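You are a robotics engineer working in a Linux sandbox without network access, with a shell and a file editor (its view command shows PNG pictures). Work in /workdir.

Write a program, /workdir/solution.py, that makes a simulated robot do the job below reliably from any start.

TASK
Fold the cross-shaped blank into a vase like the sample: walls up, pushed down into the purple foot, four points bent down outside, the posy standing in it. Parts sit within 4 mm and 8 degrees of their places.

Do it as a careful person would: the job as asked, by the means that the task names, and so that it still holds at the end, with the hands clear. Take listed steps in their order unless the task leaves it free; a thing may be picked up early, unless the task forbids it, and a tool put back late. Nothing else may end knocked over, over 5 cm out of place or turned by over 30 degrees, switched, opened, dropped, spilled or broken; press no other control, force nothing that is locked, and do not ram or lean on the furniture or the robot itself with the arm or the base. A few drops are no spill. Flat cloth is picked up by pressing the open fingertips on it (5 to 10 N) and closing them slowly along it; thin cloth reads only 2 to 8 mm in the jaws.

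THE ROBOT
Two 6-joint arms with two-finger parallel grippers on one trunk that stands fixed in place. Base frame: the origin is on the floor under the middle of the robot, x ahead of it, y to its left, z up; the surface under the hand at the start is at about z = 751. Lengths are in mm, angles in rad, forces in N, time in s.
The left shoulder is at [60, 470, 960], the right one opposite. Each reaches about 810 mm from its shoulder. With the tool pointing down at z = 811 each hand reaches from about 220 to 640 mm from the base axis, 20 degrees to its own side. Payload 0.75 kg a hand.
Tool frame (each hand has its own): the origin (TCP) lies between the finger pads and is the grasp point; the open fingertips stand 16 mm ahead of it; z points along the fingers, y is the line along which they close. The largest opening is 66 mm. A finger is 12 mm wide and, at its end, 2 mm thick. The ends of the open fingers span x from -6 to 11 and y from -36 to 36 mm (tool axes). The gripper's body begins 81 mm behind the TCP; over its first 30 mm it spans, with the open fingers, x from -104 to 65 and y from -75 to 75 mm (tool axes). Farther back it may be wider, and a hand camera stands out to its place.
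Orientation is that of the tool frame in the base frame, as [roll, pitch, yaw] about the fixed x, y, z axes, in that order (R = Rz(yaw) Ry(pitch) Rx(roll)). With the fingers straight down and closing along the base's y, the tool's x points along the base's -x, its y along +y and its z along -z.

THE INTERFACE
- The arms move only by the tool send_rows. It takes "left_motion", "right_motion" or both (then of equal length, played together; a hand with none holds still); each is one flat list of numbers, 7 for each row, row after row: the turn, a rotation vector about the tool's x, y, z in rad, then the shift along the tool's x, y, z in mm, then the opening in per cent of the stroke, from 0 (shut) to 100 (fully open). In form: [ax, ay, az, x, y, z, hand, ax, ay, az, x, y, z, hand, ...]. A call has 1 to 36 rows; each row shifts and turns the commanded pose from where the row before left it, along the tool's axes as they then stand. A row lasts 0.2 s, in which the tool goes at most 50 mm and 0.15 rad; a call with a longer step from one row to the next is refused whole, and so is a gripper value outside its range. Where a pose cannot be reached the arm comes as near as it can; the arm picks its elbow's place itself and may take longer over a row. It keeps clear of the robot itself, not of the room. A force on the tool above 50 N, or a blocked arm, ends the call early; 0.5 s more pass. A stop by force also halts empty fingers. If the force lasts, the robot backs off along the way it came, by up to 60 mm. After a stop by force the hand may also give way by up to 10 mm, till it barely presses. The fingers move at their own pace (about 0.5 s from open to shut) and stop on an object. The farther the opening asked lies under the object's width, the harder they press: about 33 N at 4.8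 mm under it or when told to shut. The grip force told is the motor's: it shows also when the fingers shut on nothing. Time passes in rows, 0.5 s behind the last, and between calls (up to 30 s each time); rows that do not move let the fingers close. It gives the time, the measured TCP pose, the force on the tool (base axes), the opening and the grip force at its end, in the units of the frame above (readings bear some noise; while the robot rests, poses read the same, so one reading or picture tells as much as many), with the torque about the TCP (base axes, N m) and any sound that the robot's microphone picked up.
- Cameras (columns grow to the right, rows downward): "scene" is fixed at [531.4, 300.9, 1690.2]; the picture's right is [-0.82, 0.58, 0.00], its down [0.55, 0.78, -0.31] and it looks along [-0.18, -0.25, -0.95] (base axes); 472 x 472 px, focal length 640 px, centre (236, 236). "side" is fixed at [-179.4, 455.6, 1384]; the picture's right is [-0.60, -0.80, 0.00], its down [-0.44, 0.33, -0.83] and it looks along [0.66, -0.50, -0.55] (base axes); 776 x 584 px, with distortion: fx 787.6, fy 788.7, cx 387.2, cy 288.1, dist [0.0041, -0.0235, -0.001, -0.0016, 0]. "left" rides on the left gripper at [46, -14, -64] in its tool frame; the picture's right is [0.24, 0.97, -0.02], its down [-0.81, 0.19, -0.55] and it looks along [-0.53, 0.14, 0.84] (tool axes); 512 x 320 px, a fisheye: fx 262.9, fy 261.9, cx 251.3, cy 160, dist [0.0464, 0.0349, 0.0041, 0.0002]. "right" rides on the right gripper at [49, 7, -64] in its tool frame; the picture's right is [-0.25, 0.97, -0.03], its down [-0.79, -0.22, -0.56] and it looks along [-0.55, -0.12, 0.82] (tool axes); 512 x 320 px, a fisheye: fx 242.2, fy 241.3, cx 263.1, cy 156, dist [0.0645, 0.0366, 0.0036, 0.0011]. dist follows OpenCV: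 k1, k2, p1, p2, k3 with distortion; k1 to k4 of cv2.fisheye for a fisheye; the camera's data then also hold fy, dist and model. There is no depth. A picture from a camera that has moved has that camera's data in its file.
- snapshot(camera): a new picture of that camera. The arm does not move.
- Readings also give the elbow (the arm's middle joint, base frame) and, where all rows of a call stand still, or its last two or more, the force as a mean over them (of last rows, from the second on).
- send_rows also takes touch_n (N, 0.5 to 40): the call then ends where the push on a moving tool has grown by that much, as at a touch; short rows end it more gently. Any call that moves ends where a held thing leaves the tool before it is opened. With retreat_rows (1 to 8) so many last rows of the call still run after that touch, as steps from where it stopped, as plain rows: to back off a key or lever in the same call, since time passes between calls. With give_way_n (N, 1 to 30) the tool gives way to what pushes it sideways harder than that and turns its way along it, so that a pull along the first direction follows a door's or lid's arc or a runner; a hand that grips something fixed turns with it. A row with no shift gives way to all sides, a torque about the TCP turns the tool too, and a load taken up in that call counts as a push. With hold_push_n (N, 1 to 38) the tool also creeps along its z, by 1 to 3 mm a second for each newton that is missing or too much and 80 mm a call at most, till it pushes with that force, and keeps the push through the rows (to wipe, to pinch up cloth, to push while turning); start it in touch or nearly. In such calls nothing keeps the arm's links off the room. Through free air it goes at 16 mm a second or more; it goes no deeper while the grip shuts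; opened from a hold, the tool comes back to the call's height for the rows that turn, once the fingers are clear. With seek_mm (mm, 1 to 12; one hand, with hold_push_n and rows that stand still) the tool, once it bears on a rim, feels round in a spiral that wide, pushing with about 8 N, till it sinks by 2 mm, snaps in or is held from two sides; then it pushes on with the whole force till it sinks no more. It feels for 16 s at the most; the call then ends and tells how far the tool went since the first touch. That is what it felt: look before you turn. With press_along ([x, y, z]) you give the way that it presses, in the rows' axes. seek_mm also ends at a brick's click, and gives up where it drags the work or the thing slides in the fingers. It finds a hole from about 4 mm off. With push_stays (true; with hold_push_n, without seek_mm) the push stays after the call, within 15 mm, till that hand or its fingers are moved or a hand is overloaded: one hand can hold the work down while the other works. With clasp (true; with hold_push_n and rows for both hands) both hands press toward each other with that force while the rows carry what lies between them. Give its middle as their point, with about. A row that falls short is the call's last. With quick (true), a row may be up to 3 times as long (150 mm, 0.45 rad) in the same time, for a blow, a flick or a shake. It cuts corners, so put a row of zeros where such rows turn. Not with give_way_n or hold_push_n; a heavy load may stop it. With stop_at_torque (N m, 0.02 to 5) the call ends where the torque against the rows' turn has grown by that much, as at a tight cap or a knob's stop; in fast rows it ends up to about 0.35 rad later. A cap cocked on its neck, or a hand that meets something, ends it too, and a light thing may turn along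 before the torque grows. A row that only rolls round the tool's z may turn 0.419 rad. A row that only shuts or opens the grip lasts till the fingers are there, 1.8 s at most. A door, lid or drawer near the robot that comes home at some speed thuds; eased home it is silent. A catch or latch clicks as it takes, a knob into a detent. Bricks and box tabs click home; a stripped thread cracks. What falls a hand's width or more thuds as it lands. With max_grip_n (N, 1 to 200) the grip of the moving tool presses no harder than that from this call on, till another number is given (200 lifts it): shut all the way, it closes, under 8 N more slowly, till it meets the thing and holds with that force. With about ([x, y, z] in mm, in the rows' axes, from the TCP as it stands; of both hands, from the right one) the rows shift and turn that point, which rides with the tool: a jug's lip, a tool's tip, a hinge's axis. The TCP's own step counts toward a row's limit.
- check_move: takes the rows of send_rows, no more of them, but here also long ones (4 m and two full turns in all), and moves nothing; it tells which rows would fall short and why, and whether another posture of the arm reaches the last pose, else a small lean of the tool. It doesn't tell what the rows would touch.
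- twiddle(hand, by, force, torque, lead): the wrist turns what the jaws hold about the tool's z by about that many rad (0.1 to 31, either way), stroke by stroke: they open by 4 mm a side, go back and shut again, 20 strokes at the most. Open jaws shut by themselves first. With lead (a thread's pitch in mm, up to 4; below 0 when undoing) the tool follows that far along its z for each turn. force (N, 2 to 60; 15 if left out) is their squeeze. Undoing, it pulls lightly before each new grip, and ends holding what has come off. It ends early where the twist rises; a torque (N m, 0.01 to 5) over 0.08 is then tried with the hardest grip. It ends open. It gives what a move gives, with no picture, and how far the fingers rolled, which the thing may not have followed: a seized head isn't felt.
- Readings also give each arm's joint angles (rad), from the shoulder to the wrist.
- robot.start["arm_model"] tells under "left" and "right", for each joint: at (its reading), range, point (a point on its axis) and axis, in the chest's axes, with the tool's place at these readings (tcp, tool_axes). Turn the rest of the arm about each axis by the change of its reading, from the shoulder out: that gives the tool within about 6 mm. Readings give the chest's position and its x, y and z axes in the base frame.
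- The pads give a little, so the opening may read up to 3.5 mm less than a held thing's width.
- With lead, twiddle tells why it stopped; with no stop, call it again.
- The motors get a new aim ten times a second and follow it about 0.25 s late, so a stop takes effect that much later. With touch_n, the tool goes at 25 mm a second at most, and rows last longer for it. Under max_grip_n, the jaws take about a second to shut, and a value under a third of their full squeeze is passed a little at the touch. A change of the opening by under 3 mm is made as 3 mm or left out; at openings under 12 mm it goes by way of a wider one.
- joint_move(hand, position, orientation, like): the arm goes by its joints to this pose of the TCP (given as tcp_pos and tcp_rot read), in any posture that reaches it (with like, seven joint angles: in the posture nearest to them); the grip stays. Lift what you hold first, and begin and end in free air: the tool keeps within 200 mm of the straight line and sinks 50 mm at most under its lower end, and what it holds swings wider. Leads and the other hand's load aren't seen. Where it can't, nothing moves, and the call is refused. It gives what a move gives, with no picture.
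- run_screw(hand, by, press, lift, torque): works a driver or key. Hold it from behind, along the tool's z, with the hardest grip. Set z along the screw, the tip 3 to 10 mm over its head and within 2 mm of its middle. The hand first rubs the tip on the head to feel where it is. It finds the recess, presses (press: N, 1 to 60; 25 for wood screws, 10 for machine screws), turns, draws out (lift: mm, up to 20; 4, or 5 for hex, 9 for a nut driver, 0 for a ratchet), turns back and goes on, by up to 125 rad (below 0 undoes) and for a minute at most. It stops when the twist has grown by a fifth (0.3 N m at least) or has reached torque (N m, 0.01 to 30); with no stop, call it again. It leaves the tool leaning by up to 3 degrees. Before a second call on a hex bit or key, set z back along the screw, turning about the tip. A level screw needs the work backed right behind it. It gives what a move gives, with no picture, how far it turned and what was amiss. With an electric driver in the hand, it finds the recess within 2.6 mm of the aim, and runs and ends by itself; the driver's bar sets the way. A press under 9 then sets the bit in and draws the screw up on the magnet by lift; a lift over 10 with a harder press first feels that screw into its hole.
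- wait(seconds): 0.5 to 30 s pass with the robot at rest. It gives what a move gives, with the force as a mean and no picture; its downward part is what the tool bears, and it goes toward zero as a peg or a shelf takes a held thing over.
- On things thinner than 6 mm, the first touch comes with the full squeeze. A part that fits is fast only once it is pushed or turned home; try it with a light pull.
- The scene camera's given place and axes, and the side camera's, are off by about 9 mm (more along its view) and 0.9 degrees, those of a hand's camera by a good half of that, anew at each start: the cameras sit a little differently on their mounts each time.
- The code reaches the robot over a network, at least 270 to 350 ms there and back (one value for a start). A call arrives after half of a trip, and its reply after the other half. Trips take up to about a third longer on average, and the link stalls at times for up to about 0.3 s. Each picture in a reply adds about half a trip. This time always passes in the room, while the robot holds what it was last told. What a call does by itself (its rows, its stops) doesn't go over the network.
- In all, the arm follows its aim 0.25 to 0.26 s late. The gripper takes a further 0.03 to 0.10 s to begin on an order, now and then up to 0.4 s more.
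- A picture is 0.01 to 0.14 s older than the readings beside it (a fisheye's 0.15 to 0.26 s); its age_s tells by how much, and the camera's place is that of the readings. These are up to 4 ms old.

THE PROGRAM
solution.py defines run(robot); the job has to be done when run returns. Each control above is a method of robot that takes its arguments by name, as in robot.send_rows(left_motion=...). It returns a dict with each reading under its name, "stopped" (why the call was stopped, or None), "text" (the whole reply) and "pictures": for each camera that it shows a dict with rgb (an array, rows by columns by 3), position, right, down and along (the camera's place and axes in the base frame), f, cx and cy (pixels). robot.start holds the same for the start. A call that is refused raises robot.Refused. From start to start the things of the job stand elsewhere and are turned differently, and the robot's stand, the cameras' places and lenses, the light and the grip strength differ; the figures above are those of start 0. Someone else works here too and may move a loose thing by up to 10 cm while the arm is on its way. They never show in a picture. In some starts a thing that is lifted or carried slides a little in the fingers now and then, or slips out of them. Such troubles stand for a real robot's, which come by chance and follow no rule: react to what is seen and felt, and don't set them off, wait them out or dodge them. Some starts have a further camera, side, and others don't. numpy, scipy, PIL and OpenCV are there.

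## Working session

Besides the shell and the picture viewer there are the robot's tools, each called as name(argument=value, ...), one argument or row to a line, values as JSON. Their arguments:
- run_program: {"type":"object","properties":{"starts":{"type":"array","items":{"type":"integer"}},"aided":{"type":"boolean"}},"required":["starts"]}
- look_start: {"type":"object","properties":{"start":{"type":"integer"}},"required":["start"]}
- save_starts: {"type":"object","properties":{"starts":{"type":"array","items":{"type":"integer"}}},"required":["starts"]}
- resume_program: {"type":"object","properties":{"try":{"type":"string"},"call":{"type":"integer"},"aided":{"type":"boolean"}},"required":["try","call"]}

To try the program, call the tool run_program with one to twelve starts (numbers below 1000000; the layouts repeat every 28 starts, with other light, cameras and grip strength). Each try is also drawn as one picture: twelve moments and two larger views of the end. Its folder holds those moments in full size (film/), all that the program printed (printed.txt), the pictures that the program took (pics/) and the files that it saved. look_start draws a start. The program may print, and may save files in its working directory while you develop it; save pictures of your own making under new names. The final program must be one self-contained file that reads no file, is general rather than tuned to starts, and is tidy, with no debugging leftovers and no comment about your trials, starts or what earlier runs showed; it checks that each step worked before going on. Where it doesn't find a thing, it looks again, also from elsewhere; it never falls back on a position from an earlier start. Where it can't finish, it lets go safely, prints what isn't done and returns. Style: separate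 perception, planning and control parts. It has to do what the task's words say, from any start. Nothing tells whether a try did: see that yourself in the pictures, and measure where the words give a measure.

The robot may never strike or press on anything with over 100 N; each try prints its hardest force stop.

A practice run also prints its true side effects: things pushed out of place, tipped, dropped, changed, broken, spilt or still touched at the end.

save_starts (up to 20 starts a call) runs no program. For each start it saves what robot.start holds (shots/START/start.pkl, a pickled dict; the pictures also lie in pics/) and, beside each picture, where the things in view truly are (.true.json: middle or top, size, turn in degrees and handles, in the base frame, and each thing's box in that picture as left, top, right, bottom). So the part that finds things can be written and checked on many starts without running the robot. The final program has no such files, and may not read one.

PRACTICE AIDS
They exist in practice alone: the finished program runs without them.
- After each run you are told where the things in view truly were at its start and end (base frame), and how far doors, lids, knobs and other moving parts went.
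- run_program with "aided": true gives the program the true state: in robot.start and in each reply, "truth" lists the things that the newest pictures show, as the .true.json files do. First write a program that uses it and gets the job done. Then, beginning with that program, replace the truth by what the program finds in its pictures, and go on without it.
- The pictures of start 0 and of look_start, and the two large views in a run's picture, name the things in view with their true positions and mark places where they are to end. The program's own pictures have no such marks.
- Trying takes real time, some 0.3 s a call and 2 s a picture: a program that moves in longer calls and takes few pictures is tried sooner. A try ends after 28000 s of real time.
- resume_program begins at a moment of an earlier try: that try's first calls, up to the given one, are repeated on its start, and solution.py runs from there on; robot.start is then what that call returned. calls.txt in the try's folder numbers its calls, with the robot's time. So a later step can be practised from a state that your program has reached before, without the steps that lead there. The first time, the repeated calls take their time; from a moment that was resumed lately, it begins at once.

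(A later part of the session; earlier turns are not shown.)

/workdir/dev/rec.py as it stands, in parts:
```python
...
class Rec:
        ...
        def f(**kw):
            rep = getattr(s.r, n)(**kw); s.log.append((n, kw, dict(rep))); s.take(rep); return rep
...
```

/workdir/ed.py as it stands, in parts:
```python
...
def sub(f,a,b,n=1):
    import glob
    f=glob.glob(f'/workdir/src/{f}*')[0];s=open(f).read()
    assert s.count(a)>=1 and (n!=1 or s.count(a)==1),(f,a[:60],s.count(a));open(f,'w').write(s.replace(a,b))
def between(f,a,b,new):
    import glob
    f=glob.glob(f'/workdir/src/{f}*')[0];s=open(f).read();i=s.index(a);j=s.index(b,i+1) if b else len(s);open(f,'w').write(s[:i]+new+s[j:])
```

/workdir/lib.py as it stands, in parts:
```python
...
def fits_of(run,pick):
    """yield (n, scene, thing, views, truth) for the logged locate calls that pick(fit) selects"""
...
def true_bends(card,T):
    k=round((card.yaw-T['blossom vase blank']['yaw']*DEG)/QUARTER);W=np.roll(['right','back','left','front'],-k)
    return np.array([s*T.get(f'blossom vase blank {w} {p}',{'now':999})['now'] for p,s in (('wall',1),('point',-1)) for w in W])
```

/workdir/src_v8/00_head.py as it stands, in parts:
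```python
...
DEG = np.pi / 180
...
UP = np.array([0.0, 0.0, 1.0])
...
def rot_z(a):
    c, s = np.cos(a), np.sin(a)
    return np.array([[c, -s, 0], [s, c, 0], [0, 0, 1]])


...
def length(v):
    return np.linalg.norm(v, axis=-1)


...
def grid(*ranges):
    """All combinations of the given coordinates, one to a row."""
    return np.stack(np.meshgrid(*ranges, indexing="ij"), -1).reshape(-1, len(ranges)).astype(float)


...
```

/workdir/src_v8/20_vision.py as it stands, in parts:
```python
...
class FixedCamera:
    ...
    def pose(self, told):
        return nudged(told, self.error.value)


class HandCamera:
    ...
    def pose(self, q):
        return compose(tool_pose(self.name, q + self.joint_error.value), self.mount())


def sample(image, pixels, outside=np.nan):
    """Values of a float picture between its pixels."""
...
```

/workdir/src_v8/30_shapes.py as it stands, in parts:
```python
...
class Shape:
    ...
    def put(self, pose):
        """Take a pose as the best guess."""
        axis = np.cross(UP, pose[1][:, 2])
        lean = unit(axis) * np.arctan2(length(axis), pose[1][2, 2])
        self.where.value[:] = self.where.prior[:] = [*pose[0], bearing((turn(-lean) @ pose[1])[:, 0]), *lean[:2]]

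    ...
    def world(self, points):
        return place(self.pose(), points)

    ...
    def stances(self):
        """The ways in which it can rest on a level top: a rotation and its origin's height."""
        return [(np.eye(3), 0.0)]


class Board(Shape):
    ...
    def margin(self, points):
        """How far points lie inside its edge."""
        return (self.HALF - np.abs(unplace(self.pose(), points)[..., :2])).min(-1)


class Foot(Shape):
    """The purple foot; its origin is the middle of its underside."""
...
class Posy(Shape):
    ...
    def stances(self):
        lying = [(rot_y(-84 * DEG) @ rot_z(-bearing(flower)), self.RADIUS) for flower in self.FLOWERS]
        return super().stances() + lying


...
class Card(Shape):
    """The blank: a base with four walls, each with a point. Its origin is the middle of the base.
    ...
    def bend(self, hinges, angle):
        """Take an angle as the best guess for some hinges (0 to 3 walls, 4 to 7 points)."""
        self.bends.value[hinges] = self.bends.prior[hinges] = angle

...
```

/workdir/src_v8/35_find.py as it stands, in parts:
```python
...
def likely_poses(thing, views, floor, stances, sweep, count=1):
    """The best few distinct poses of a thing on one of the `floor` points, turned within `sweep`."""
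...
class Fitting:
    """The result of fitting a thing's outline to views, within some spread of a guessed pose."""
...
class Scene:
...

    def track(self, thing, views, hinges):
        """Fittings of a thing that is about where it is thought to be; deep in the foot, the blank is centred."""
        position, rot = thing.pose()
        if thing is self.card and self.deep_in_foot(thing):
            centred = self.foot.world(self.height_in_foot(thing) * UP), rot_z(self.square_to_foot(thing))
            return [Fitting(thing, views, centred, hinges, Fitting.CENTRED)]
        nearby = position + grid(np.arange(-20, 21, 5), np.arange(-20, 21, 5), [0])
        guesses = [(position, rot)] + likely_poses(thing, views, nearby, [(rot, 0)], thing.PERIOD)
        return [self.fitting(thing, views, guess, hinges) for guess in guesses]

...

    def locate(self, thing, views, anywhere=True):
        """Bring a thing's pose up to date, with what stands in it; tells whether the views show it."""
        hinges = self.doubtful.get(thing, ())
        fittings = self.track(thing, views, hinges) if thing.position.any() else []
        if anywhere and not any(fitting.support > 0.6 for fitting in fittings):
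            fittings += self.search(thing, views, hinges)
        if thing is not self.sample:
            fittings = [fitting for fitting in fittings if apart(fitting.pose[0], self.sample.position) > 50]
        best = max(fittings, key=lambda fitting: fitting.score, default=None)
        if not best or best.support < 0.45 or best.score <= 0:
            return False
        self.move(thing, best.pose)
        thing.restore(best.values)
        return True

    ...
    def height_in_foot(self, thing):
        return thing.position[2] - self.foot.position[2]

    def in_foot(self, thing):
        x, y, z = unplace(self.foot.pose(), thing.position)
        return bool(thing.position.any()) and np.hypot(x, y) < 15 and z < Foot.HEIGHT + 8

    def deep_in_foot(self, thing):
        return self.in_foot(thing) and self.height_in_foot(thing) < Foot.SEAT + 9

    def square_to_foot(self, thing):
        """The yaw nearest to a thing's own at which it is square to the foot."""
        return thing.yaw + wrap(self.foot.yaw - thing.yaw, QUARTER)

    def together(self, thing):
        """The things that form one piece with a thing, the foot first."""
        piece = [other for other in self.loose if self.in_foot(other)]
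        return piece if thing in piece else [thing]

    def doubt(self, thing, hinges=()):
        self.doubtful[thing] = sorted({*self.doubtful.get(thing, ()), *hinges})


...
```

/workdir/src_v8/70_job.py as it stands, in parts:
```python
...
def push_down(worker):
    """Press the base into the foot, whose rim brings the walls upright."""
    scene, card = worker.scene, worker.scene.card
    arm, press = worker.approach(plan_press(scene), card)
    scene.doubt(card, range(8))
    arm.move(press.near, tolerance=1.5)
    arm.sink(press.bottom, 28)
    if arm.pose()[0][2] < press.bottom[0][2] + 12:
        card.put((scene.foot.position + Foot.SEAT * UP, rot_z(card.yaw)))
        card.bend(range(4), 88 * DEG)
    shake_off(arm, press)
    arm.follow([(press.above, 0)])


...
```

```bash
cd /workdir; cat ed.py nq.sh build.py; cat dev/full.py; ls runs | tail -15; tail -40 runs/055_start910004/notes.txt | cut -c1-260
```

```text
import re
def sub(f,a,b,n=1):
    import glob
    f=glob.glob(f'/workdir/src/{f}*')[0];s=open(f).read()
    assert s.count(a)>=1 and (n!=1 or s.count(a)==1),(f,a[:60],s.count(a));open(f,'w').write(s.replace(a,b))
def between(f,a,b,new):
    import glob
    f=glob.glob(f'/workdir/src/{f}*')[0];s=open(f).read();i=s.index(a);j=s.index(b,i+1) if b else len(s);open(f,'w').write(s[:i]+new+s[j:])
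# compact notes: RUN from to
grep -v "CAL\|refit" runs/$1/notes.txt | awk -v a=$2 -v b=$3 '{n=substr($1,2,length($1)-2)+0} n>=a&&n<=b' | uniq -f1 | sed -E 's/, /,/g; s/\.[0-9]([],])/\1/g; s/ b\[[^]]*\]//; s/ loc / /' | cut -c1-130
import sys,glob
parts=sorted(glob.glob('/workdir/src/*.py'))+(['/workdir/dev/rec.py']+sys.argv[1:] if sys.argv[1:] else [])
open('/workdir/solution.py','w').write(''.join(open(f).read() for f in parts).rstrip()+'\n')
compile(open('/workdir/solution.py').read(),'solution.py','exec')
job_run = _job_run
NAMES = {'blank': 'blossom vase blank', 'foot': 'purple vase foot', 'posy': 'paper posy', 'sample': 'sample vase', 'board': 'folding board'}
def against_truth(thing, T):
    t = T.get(NAMES[thing.NAME]); o = f'{thing.NAME} {thing.position.round(1).tolist()} y{thing.yaw / DEG:.0f} t{thing.lean / DEG:.1f}'
    if thing.NAME == 'blank': o += f' b{(thing.bends.value / DEG).round().astype(int).tolist()}'
    if t:
        c = thing.world({'posy': [0, -4.6, 86], 'blank': [0, 0, 0], 'board': [0, 0, 11]}.get(thing.NAME, [0, 0, t['size'][2] / 2]))
        o += f" ERR {(c - t['centre']).round(1).tolist()} y{wrap(thing.yaw - t['yaw'] * DEG, thing.PERIOD if thing.NAME != 'board' else QUARTER) / DEG:.0f} T{t['tilt']}"
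        if thing.NAME == 'blank':
            k = round((thing.yaw - t['yaw'] * DEG) / QUARTER); W = np.roll(['right', 'back', 'left', 'front'], -k)
            o += ' B' + str([round(s * T.get(f'blossom vase blank {w} {p}', {'now': 999})['now']) for p, s in (('wall', 1), ('point', -1)) for w in W])
    return o
def spy(cls, name, after, before=None):
    old = getattr(cls, name); static = isinstance(cls.__dict__[name], staticmethod)
    def new(*a, **k):
        if before: before(*a, **k)
        r = old(*a, **k); after(r, *a, **k); return r
    setattr(cls, name, staticmethod(new) if static else new)
def experiment(R):
    import builtins
    R.fits = []; R.last = []
    spy(Fitting, '__init__', lambda r, f, *a, **k: R.last.append(f))
    def state(s): return {t.NAME: [u.value.copy() for u in t.unknowns] for t in (s.board, s.card, s.foot, s.posy, s.sample)} | {'stand': s.stand}
    spy(View, '__init__', lambda r, v, *a, **k: setattr(v, 'call', len(R.log) - 1))
    spy(Scene, 'locate', lambda r, s, th, views, *a, **k: R.note(f'#{len(R.fits) - 1}', 'loc' if r else 'LOST', f'{max(R.last, key=lambda f: f.score).support:.2f}', against_truth(th, R.truth)),
        lambda s, th, views, *a, **k: R.last.clear() or R.fits.append((state(s), th.NAME, [v.call for v in views], a, k)))
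    spy(Scene, 'unmoved', lambda r, th, views: r or R.note('MOVED', against_truth(th, R.truth)))
    spy(Calibration, 'add_view', lambda r, c, v: v in c.views or R.note('calview rejected', v.camera.name))
    def cal(r, w):
        R.note('CAL', {s: (np.round(a.camera.joint_error.value, 5).tolist(), np.round(a.camera.error.value, 5).tolist()) for s, a in w.rig.arms.items()} | {c.name: np.round(c.error.value, 5).tolist() for c in w.rig.cameras})
        for t in (w.scene.board, w.scene.card, w.scene.foot, w.scene.posy): R.note('cal', against_truth(t, R.truth))
    spy(Worker, 'survey', cal)
    spy(Worker, 'approach', lambda r, *a, **k: R.note('AT', r[0].side, type(r[1]).__name__, (r[0].joints() / DEG).round().astype(int).tolist()))
    spy(Arm, 'grip', lambda r, a, o, *x, **k: o or R.note('shut', a.gap, a.rig.reading[a.side + '_grip_force']))
    spy(Arm, 'sink', lambda r, a, p, *x, **k: R.note('sunk', (a.pose()[0] - p[0]).round(1).tolist()))
    spy(Fold, 'refit', lambda r, f, *a: R.note('refit', place(f.hold, FINGERTIP)[:2].round().tolist(), round((bearing(-f.hold[1][:, 2]) - f.skew) / DEG)))
    rides = card_rides_along
    globals()['card_rides_along'] = lambda a, b: (lambda r: (R.note('rides', r), r)[1])(rides(a, b))
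    old = Setback.__init__
    Setback.__init__ = lambda s, m: (old(s, m), R.note('SETBACK', m))[0]
    t0 = time.process_time()
    try: job_run(R)
    finally:
        pickle.dump(R.fits, open('fits.pkl', 'wb')); R.note('cpu', round(time.process_time() - t0))
        if R.truth: R.snapshot(camera='scene'); R.state('END', 'side' if 'side' in R.start['pictures'] else None)
053_start980009
053_start994010
054_start966020
055_start882000
055_start882018
055_start896003
055_start896019
055_start910004
055_start910022
055_start924005
055_start938006
055_start952008
055_start966013
055_start980014
055_start994015
[129] #10 loc 0.95 blank [385.1, 92.4, 790.7] y-104 t0.3 b[59, 57, 60, 58, 2, 2, 0, 2] ERR [-3.9, -0.6, 0.7] y-0 T0 B[59, 56, 60, 58, 0, 0, 0, 0]
[135] AT right Carry [50, 12, 91, 0, 77, 3]
[140] shut 4.1 17.4
[144] #11 loc 0.81 posy [294.9, -187.3, 773.6] y-125 t0.3 ERR [-4.5, -1.3, 1.6] y7 T0
[156] #12 loc 0.96 posy [294.7, -187.8, 762.5] y-140 t0.3 ERR [-5.6, -0.6, 2.6] y-1 T0
[160] AT right Carry [43, 49, 54, -6, 78, 7]
[167] shut 8.1 13.4
[171] #13 loc 0.98 foot [432.0, -92.1, 774.5] y-158 t1.1 ERR [-5.3, -1.3, 1.0] y0 T1
[185] #14 loc 1.00 foot [429.1, -92.8, 760.2] y-158 t0.0 ERR [-4.9, -0.8, 0.7] y-0 T0
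[192] AT left Carry [-26, 20, 99, -35, 60, 6]
[194] shut 0.0 33.0
[198] #15 loc 0.87 blank [424.2, -92.0, 808.7] y-69 t7.4 b[57, 56, 53, 59, -3, -3, -2, 6] ERR [-7.8, 1.0, 2.7] y-1 T7 B[59, 56, 53, 58, 0, 0, 0, 0]
[210] #16 loc 1.00 foot [430.5, -91.9, 760.1] y-158 t0.1 ERR [-4.5, 0.1, 0.6] y-0 T0
[210] #17 loc 0.88 blank [432.6, -95.7, 793.4] y-68 t7.2 b[59, 62, 59, 59, 1, 4, 2, 3] ERR [-4.4, -0.7, -0.6] y-0 T7 B[59, 61, 60, 59, 0, 0, 0, 0]
[215] AT right Press [46, 38, 58, 0, 84, -66]
[232] sunk [0.1, 0.8, 22.8]
[235] shut 0.0 25.1
[239] rides False
[247] #18 loc 0.98 foot [425.2, -90.8, 760.1] y-158 t0.0 ERR [-4.8, -0.8, 0.6] y0 T0
[247] #19 LOST 0.36 blank [427.3, -94.5, 793.4] y-68 t7.2 b[59, 62, 59, 59, 1, 4, 2, 3] ERR [-2.7, -4.5, 29.4] y0 T0 B[89, 87, 88, 90, 39, 26, 1, 23]
[264] #20 LOST 0.37 blank [427.3, -94.5, 793.4] y-68 t7.2 b[59, 62, 59, 59, 1, 4, 2, 3] ERR [-2.7, -4.5, 29.4] y0 T0 B[89, 87, 88, 90, 39, 26, 1, 23]
[264] SETBACK the blank was not found
[266] MOVED blank [427.3, -94.5, 793.4] y-68 t7.2 b[59, 62, 59, 59, 1, 4, 2, 3] ERR [-2.7, -4.5, 29.4] y0 T0 B[89, 87, 88, 90, 39, 26, 1, 23]
[266] #21 loc 0.58 blank [398.2, -108.3, 789.3] y18 t60.2 b[100, 68, 69, 104, 131, 24, 19, 128] ERR [-31.8, -18.3, 25.3] y-4 T0 B[87, 88, 90, 89, 26, 1, 23, 39]
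[273] #22 LOST 0.33 blank [398.2, -108.3, 789.3] y18 t60.2 b[100, 68, 69, 104, 131, 24, 19, 128] ERR [-31.8, -18.3, 25.3] y-4 T0 B[87, 88, 90, 89, 26, 1, 23, 39]
[294] #23 LOST 0.43 blank [398.2, -108.3, 789.3] y18 t60.2 b[100, 68, 69, 104, 131, 24, 19, 128] ERR [-31.8, -18.3, 25.3] y-4 T0 B[87, 88, 90, 89, 26, 1, 23, 39]
[294] SETBACK the blank was not found
[303] #24 LOST 0.30 blank [398.2, -108.3, 789.3] y18 t60.2 b[100, 68, 69, 104, 131, 24, 19, 128] ERR [-31.8, -18.3, 25.3] y-4 T0 B[87, 88, 90, 89, 26, 1, 23, 39]
[320] #25 LOST 0.29 blank [398.2, -108.3, 789.3] y18 t60.2 b[100, 68, 69, 104, 131, 24, 19, 128] ERR [-31.8, -18.3, 25.3] y-4 T0 B[87, 88, 90, 89, 26, 1, 23, 39]
[320] SETBACK the blank was not found
[329] #26 LOST 0.38 blank [398.2, -108.3, 789.3] y18 t60.2 b[100, 68, 69, 104, 131, 24, 19, 128] ERR [-31.8, -18.3, 25.3] y-4 T0 B[87, 88, 90, 89, 26, 1, 23, 39]
[350] #27 LOST 0.44 blank [398.2, -108.3, 789.3] y18 t60.2 b[100, 68, 69, 104, 131, 24, 19, 128] ERR [-31.8, -18.3, 25.3] y-4 T0 B[87, 88, 90, 89, 26, 1, 23, 39]
[350] SETBACK the blank was not found
[359] #28 LOST 0.36 blank [398.2, -108.3, 789.3] y18 t60.2 b[100, 68, 69, 104, 131, 24, 19, 128] ERR [-31.8, -18.3, 25.3] y-4 T0 B[87, 88, 90, 89, 26, 1, 23, 39]
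[377] #29 LOST 0.32 blank [398.2, -108.3, 789.3] y18 t60.2 b[100, 68, 69, 104, 131, 24, 19, 128] ERR [-31.8, -18.3, 25.3] y-4 T0 B[87, 88, 90, 89, 26, 1, 23, 39]
[377] SETBACK the blank was not found
[381] MOVED blank [398.2, -108.3, 789.3] y18 t60.2 b[100, 68, 69, 104, 131, 24, 19, 128] ERR [-31.8, -18.3, 25.3] y-4 T0 B[87, 88, 90, 89, 26, 1, 23, 39]
[381] #30 loc 0.51 blank [424.9, -86.9, 789.3] y-44 t12.9 b[96, 88, 95, 95, 122, 129, 17, -2] ERR [-5.1, 3.1, 25.3] y24 T0 B[89, 87, 88, 90, 39, 26, 1, 23]
[382] cpu 131
[384] END | blank [430, -90, 764] y22 t0 |  foot [430, -90, 778] y112 t0 |  posy [297, -184, 846] y-139 t0 | wall 88.7 87.4 88.5 89.8 | point -38.7 -26.4 -1.0 -22.8
```

```bash
cd /workdir; sed -n 140,306p src/30_shapes.py; grep -n "class Press" -A42 src/55_motions.py; grep -n "def sink" -A22 src/40_control.py
```

```text
    RADIUS, HEIGHT = 23.1, 172.0
    STUMP = Solid(ring(18, 0), ring(RADIUS, 7.5), ring(RADIUS, 35.3))
    LEAF = Solid(grid([-8.1, 8.1], [-2.5, 2.5], [105, 150]), grid([-0.4, 0.4], [-2.5, 2.5], [HEIGHT]))
    SOLIDS = (STUMP, LEAF)
    FLOWERS = np.array([[-29.5, 18.2, 120], [1.6, -32.2, 113], [29.1, 17.8, 120.5]])

    @property
    def lies(self):
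        return self.lean > 30 * DEG

    def spots(self):
        leaf = grid([0], [0], np.linspace(60, 160, 6))
        flowers = self.FLOWERS[:, None] + ring(7, 0, 3)
        return [("green", np.vstack([spots_in(self.STUMP.corners), leaf])),
                ("pink", flowers[0]), ("yellow", np.vstack(flowers[1:]))]

    def hull(self):
        return np.vstack([self.STUMP.corners, self.LEAF.corners, *(self.FLOWERS[:, None] + ring(19, -8, 6))])

    def stances(self):
        lying = [(rot_y(-84 * DEG) @ rot_z(-bearing(flower)), self.RADIUS) for flower in self.FLOWERS]
        return super().stances() + lying


class Sample(Shape):
    """The finished sample on its plinth."""

    NAME, COLOUR, PERIOD = "sample", "purple", QUARTER
    SHORTLIST = 2000
    PLINTH, HEIGHT = 19.0, 195.0
    SOLIDS = (Solid(Foot.SOLIDS[0].corners + PLINTH * UP),)

    def spots(self):
        return [("purple", spots_in(self.SOLIDS[0].corners)), ("card", ring(42, 92, 8)),
                ("green", grid([0], [0], np.linspace(110, 185, 8)))]


class Card(Shape):
    """The blank: a base with four walls, each with a point. Its origin is the middle of the base.

    A point on it is given as x and y in a panel's axes, and that panel's number.
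    """

    NAME, COLOUR, STEP, PERIOD = "blank", "card", 4.0, QUARTER
    SHORTLIST = 1200
    MIDDLE, VIEW_DISTANCE = 40 * UP, 235.0
    HALF, WALL, POINT = 25.6, 74.4, 31.0
    PANELS = ([[(0, -HALF), (WALL, -HALF), (WALL, HALF), (0, HALF)]] * 4
              + [[(0, -24.5), (10, -24.5), (POINT, 0), (10, 24.5), (0, 24.5)]] * 4
              + [[(-HALF, -HALF), (HALF, -HALF), (HALF, HALF), (-HALF, HALF)]])

    def __init__(self):
        super().__init__()
        self.bends = Unknown(np.zeros(8), 4 * DEG)
        self.unknowns.append(self.bends)
        self.corners = [np.array([(*corner, n) for corner in panel]) for n, panel in enumerate(self.PANELS)]
        self.samples = edge_samples([(a, b, panel.mean(0)) for panel in self.corners
                                     for a, b in zip(panel, np.roll(panel, 1, 0))], self.STEP)

    @property
    def walls(self):
        """How far each wall is raised."""
        return self.bends.value[:4]

    @property
    def points(self):
        """How far each point is bent outward from its wall."""
        return self.bends.value[4:]

    def bend(self, hinges, angle):
        """Take an angle as the best guess for some hinges (0 to 3 walls, 4 to 7 points)."""
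        self.bends.value[hinges] = self.bends.prior[hinges] = angle

    @classmethod
    def wall_frame(cls, wall, angle):
        """A wall's axes: at the middle of its hinge, x along the wall and z off its inner face."""
        return cls.HALF * heading(wall * QUARTER), rot_z(wall * QUARTER) @ rot_y(-angle)

    def frames(self):
        walls = [self.wall_frame(wall, angle) for wall, angle in enumerate(self.walls)]
        points = [compose(wall, ([self.WALL, 0, 0], rot_y(angle))) for wall, angle in zip(walls, self.points)]
        return walls + points + [(np.zeros(3), np.eye(3))]

    def folded(self, points):
        """Points on the panels in the base's axes."""
        origins, rots = (np.array(part)[np.rint(points[..., 2]).astype(int)] for part in zip(*self.frames()))
        return origins + (rots[..., :2] @ points[..., :2, None])[..., 0]

    def pixels(self, view, points):
        return super().pixels(view, self.folded(points))

    def covers(self, eye, rays):
        """Which rays from a point meet the card (all in the base's axes)."""
        met = np.zeros(len(rays), bool)
        for frame, panel in zip(self.frames(), self.corners):
            start, ways = unplace(frame, eye), rays @ frame[1]
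            x, y = (start[:2] - ways[:, :2] * start[2] / (ways[:, 2:] + 1e-12)).T[..., None] - panel.T[:2, None]
            side = np.roll(panel, -1, 0) - panel
            met |= (side[:, 0] * y > side[:, 1] * x).all(1)
        return met

    def silhouette(self, view):
        """The pixels that it covers."""
        covered = np.zeros(view.clear.shape, np.uint8)
        corners = np.concatenate(self.corners)
        sixteenths = np.rint(16 * np.clip(self.pixels(view, corners), -3000, 3000)).astype(np.int32)
        for panel in range(len(self.corners)):
            cv2.fillConvexPoly(covered, sixteenths[corners[:, 2] == panel], 1, shift=4)
        return covered > 0

    def rim(self, view):
        eye = unplace(self.pose(), view.pose()[0])
        samples = self.folded(self.samples)
        rays, pixel = unit(samples[:, 0] - eye), inward_as_seen(samples, eye) / view.lens.focal[0]
        within, beside, beyond = (self.covers(eye, rays + count * pixel) for count in (4, -1, -5))
        return self.samples[within & ~beside & ~beyond]

    def looks(self, view):
        _, inside, _, unhidden = super().looks(view)
        return view.rgb, inside, (1 - view.maps["lilac"]) * view.clear, unhidden

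    def spots(self):
        return [("card", self.folded(np.vstack([spots_in(panel) for panel in self.corners[::-1]])))]

    def hull(self):
        return self.folded(self.samples[::4, 0])

    def stances(self):
        tilts = (0, 20 * DEG, max(self.walls.min(), 10 * DEG))
        return [(rot_y(tilt) @ rot_z(wall * QUARTER), self.HALF * np.sin(tilt))
                for tilt in tilts for wall in range(4 if tilt and np.ptp(self.walls) > 20 * DEG else 1)]


class Fingers:
    """The hand's own fingers as its camera sees them, given in the tool's axes."""

    def rim(self, view, step=1.5):
        eye = view.camera.mount()[0]
        ends = [Solid(*(finger_cut(cut, view.gap, sign) for cut in FINGER_CUTS[:2])) for sign in (1, -1)]
        return edge_samples([(a, b, inner) for end in ends for a, b, inner in end.contour(eye)
                             if max(a[2], b[2]) > 0], step)

    def looks(self, view):
        """Lit faces of the fingers look grey, so only edges against something bright count."""
        return view.rgb, 1 - view.maps["bright"], view.maps["bright"], np.ones_like(view.clear)

    def pixels(self, view, points):
        return view.lens.pixels(unplace(view.camera.mount(), points))

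    def depends_on(self, view):
        return [view.camera.error]

    def mask(self, view):
        """Mark the pixels that the fingers cover."""
        covered = np.zeros(view.clear.shape, np.uint8)
        cuts = np.concatenate([np.linspace(a, b, 4, endpoint=False) for a, b in zip(FINGER_CUTS, FINGER_CUTS[1:])])
        for sign in (1, -1):
            pixels = self.pixels(view, np.array([finger_cut(cut, view.gap, sign, 3) for cut in cuts]))
            pixels = np.round(np.clip(pixels, -3000, 3000)).astype(np.int32)
            for pair in zip(pixels, pixels[1:]):
                cv2.fillConvexPoly(covered, cv2.convexHull(np.concatenate(pair)), 1)
        view.clear = 1 - cv2.dilate(covered, np.ones((7, 7), np.uint8)).astype(np.float32)


FINGERS = Fingers()


250:class Press:
251-    """Push the blank's base down to its seat in the foot with shut fingers."""
252-
253-    def __init__(self, scene, spin):
254-        def at(height):
255-            return fingertips_at(scene.foot.position + height * UP, hand_axes(spin))
256-
257-        base = scene.height_in_foot(scene.card)
258-        self.above, self.near, self.bottom = at(base + 120), at(base + 6), at(Foot.SEAT + 3)
259-        self.eased, self.rising = at(Foot.SEAT + 13), [at(Foot.SEAT + 38), at(Foot.SEAT + 65)]
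260-        self.cost = 0.0
261-
262-    def steps(self):
263-        return [(self.above, 0), (self.bottom, 0)]
264-
265-
266-def plan_press(scene):
267-    motions = [Press(scene, scene.foot.yaw + k * QUARTER) for k in range(4)]
268-    return best_plan(motions, obstacles(scene, scene.card, scene.foot))
269-
270-
271-class Bend:
272-    """Spread a point outward while the other finger braces the far wall, then pinch it to its wall."""
273-
274-    def __init__(self, card, wall, roll, slant, lean):
275-        crease = place(compose(card.pose(), card.frames()[4 + wall]), np.zeros(3))
276-        out = card.yaw + wall * QUARTER
277-
278-        def at(beyond, above, gap, tilt=0):
279-            """The outer fingertip so far beyond and above the crease."""
280-            axes = hand_axes(out + roll * QUARTER, tilt * DEG, out) @ rot_y(lean)
281-            tip = crease + beyond * heading(out) + above * UP + 23 * lean * heading(out + roll * QUARTER)
282-            return fingertips_at(tip - roll * gap / 2 * axes[:, 1], axes), gap
283-
284-        # While the far point stands, it braces too, and the hand can work higher up for a longer lever.
285-        lever = slant / 2 + 2 * (card.points[(wall + 2) % 4] < 45 * DEG)
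286-        self.enter = [at(-22, 50, 14), at(-22, lever, 14, slant)]
287-        self.spread = [at(-9, lever, 40, slant), at(-4, lever + 1, 50, slant), at(13, slant / 2 + 3, 66, slant)]
288-        self.wrap = [at(14, -3, 66, 4), at(14, -4, 22), at(13, -12, 19), at(9, -20, 14), at(5, -20, 14)]
289-        self.leave = [at(13, -20, 30), at(24, -20, 50), at(39, -18, 66), at(39, 50, 66)]
290-        self.wall, self.cost = wall, 0.3 * (16 - slant) + 4 * abs(lean)
291-
292-    def steps(self):
121:    def sink(self, pose, limit):
122-        """Go down toward a pose in short steps, pushing harder (up to `limit` N) where it is held up."""
123-        push = 0.0
124-        for _ in range(60):
125-            height = self.pose()[0][2]
126-            if height < pose[0][2] + 0.5 or push > limit:
127-                break
128-            lower = shifted(pose, max(height - 2 - pose[0][2], 0) * UP)
129-            self.drive([self.posture(lower)], push=push)
130-            gone = height - self.pose()[0][2]
131-            push = push + 2.5 if gone < 1 else max(push - 1.5 * (gone > 3.5), 0)
132-
133-    def back_off(self, distance):
134-        """Draw the tool back along its fingers, as well as the reach allows."""
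135-        start, path = self.pose(), [self.joints()]
136-        for way in np.arange(10, distance + 1, 10):
137-            path.append(self.posture(backed(start, way), path[-1]))
138-        self.drive(eased(path))
139-
140-    def swing(self, *postures):
141-        """Move by the joints through free air."""
142-        def leg(q):
143-            shift = length(tool_pose(self.side, q)[0] - tool_pose(self.side, path[-1])[0])
```

```bash
cd /workdir; cat > e.py <<'E'
from ed import *
between('35_','    def track(self','    def locate(self','''    def seated(self, views):
        """A fitting of the blank as if it had been pushed home in the foot."""
        card, bends = self.card, self.card.bends.value.copy()
        card.bend(range(4), Card.UPRIGHT)
        fitting = Fitting(card, views, self.centred(Foot.SEAT), range(4, 8), Fitting.CENTRED)
        card.bend(range(8), bends)
        return fitting

    def track(self, thing, views, hinges):
        """Fittings of a thing that is about where it is thought to be; deep in the foot, the blank is centred."""
        position, rot = thing.pose()
        if thing is self.card and self.deep_in_foot(thing):
            return [Fitting(thing, views, self.centred(self.height_in_foot(thing)), hinges, Fitting.CENTRED)]
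        nearby = position + grid(np.arange(-20, 21, 5), np.arange(-20, 21, 5), [0])
        guesses = [(position, rot)] + likely_poses(thing, views, nearby, [(rot, 0)], thing.PERIOD)
        fittings = [self.fitting(thing, views, guess, hinges) for guess in guesses]
        if len(hinges) and self.in_foot(thing):
            fittings.append(self.seated(views))
        return fittings

    def search(self, thing, views, hinges):
        """Fittings of a thing that may rest anywhere on the board or, if it is loose, round it."""
        floor = self.floor(self.board.world(grid(np.arange(-200, 321, 8), np.arange(-440, 441, 8), [0])))
        free = self.board.margin(floor) > 0 if thing is self.sample else length(floor - self.sample.position) > 65
        floor, fittings = floor[free], []
        if thing is self.card:
            fittings.append(self.seated(views))
            for top in (self.stand, self.foot.position + 25 * UP):
                floor[length((floor - top)[:, :2]) < 35, 2] = top[2]
        guesses = likely_poses(thing, views, floor, thing.stances(), 2 * np.pi, 3)
        return fittings + [self.fitting(thing, views, guess, hinges) for guess in guesses]

''')
sub('35_','''    def together(self, thing):''','''    def centred(self, height):
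        """The blank's pose when it is square in the foot, at some height over the foot's underside."""
        return self.foot.world(height * UP), rot_z(self.square_to_foot(self.card))

    def together(self, thing):''')
sub('30_','''    HALF, WALL, POINT = 25.6, 74.4, 31.0
''','''    HALF, WALL, POINT = 25.6, 74.4, 31.0
    UPRIGHT = 88 * DEG
''')
sub('70_','''        card.put((scene.foot.position + Foot.SEAT * UP, rot_z(card.yaw)))
        card.bend(range(4), 88 * DEG)
''','''        card.put(scene.centred(Foot.SEAT))
        card.bend(range(4), Card.UPRIGHT)
''')
E
python e.py && cat > t33.py <<'E'
from lib import *
for run in sys.argv[1:]:
    last=[]
    old=Fitting.__init__
    def new(f,*a,**k): old(f,*a,**k); last.append(f)
    Fitting.__init__=new
    for n,S,th,views,T in fits_of(run,lambda f:f[1]=='blank'):
        if run.endswith('910004') and n not in (10,15,17,19,20,21,22,23): continue
        tb=T['blossom vase blank']
        if S.deep_in_foot(th): continue
        last.clear()
        s=S.seated(views)
        last.clear()
        S.doubt(th,range(8) if S.in_foot(th) or n>18 else range(4))
        t0=time.time();ok=S.locate(th,views)
        b=max(last,key=lambda f:f.score)
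        print(run[-6:],n,ok,f'seated sup {s.support:.2f} sc {s.score:.2f} | best {b.support:.2f} {b.score:.2f}',(th.position-tb['centre']).round(),(th.bends.value/DEG-true_bends(th,T)).round(),round(time.time()-t0,1))
    Fitting.__init__=old
E
timeout 550 python t33.py 055_start910004
```

```text
910004 10 True seated sup 0.02 sc -0.01 | best 0.94 0.62 [-4. -1.  1.] [ 0.  1. -1.  0.  2.  2. -0.  2.] 0.6
910004 15 True seated sup 0.25 sc 0.11 | best 0.86 0.43 [-8.  1.  3.] [-1. -1.  1.  1. -3. -3. -7.  6.] 0.5
910004 17 True seated sup 0.28 sc 0.21 | best 0.88 0.73 [-4. -1. -1.] [ 0.  1. -0. -0.  1.  4.  2.  3.] 1.3
910004 19 True seated sup 0.86 sc 0.59 | best 0.86 0.59 [-5. -1. -0.] [-0. -0. -1. -1. -3. -1.  3. -1.] 1.2
910004 20 True seated sup 0.81 sc 0.66 | best 0.81 0.66 [-5. -1.  0.] [-1. -0. -1. -1. -6. -1.  2. -2.] 2.4
910004 21 True seated sup 0.61 sc 0.26 | best 0.61 0.26 [-5. -1. -2.] [ -4.  -5.  -3.  -3. -26. -23.  -1. -10.] 0.5
910004 22 True seated sup 0.81 sc 0.45 | best 0.81 0.45 [-5. -1.  0.] [  0.  -1.  -2.  -1.   2.   1. -24.  -3.] 8.6
910004 23 True seated sup 0.72 sc 0.55 | best 0.72 0.55 [-5. -1.  0.] [-0. -1. -1. -0. -1.  2. -3. -2.] 17.5
```

```bash
cd /workdir; sed -i "s/if S.deep_in_foot(th): continue/if S.deep_in_foot(th) or not S.in_foot(th): continue/" t33.py; (timeout 550 python t33.py 055_start882000 055_start882018 055_start896003 055_start896019 055_start910022 055_start924005 > /tmp/a.txt 2>&1 &) ; timeout 550 python t33.py 055_start938006 055_start952008 055_start966013 055_start980014 055_start994015; sleep 15; cat /tmp/a.txt
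```

```text
938006 15 True seated sup 0.27 sc 0.17 | best 0.88 0.60 [ 2.  2. -1.] [-0. -0. -0. -0.  1.  3.  1.  2.] 1.3
952008 21 True seated sup 0.30 sc 0.25 | best 0.85 0.75 [2. 5. 1.] [-0. -0. -0. -0.  2.  2.  1. -1.] 1.3
966013 15 True seated sup 0.28 sc 0.22 | best 0.84 0.63 [ 1.  2. -1.] [ 0.  0. -0. -0.  5.  3.  0.  3.] 1.3
980014 17 True seated sup 0.29 sc 0.23 | best 0.88 0.77 [-0. -1. -1.] [ 0. -0. -1. -0.  3.  2.  1.  1.] 1.3
994015 17 True seated sup 0.29 sc 0.21 | best 0.88 0.74 [-0.  5.  2.] [-0.  0.  1.  0.  2.  2.  3.  3.] 1.3
882000 17 True seated sup 0.19 sc 0.15 | best 0.89 0.80 [ 4.  2. -0.] [-1. -0. -0. -0. -1.  1. -1.  2.] 1.4
882018 17 True seated sup 0.38 sc 0.27 | best 0.90 0.71 [ 9. -7. -1.] [-1. -0. -0. -1. -1.  1.  2.  1.] 1.3
896003 17 True seated sup 0.28 sc 0.20 | best 0.90 0.66 [ 2. -6. -0.] [-1.  0.  0. -1.  0. -1.  2.  1.] 1.3
896019 17 True seated sup 0.23 sc 0.16 | best 0.88 0.74 [1. 4. 1.] [ 0. -0. -0. -0.  3.  1.  3.  1.] 1.3
910022 19 True seated sup 0.28 sc 0.20 | best 0.88 0.79 [-0.  4. -2.] [-1.  0.  1. -1. -2.  0.  2.  1.] 1.3
924005 17 True seated sup 0.17 sc 0.12 | best 0.90 0.79 [-2. -1. -1.] [-1. -0.  0. -0.  2.  1.  3.  2.] 1.3
```

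```bash
cd /workdir; awk 'length>120' src/*.py; cp -r src src_v9; python build.py dev/full.py
```

```text
(no output)
```

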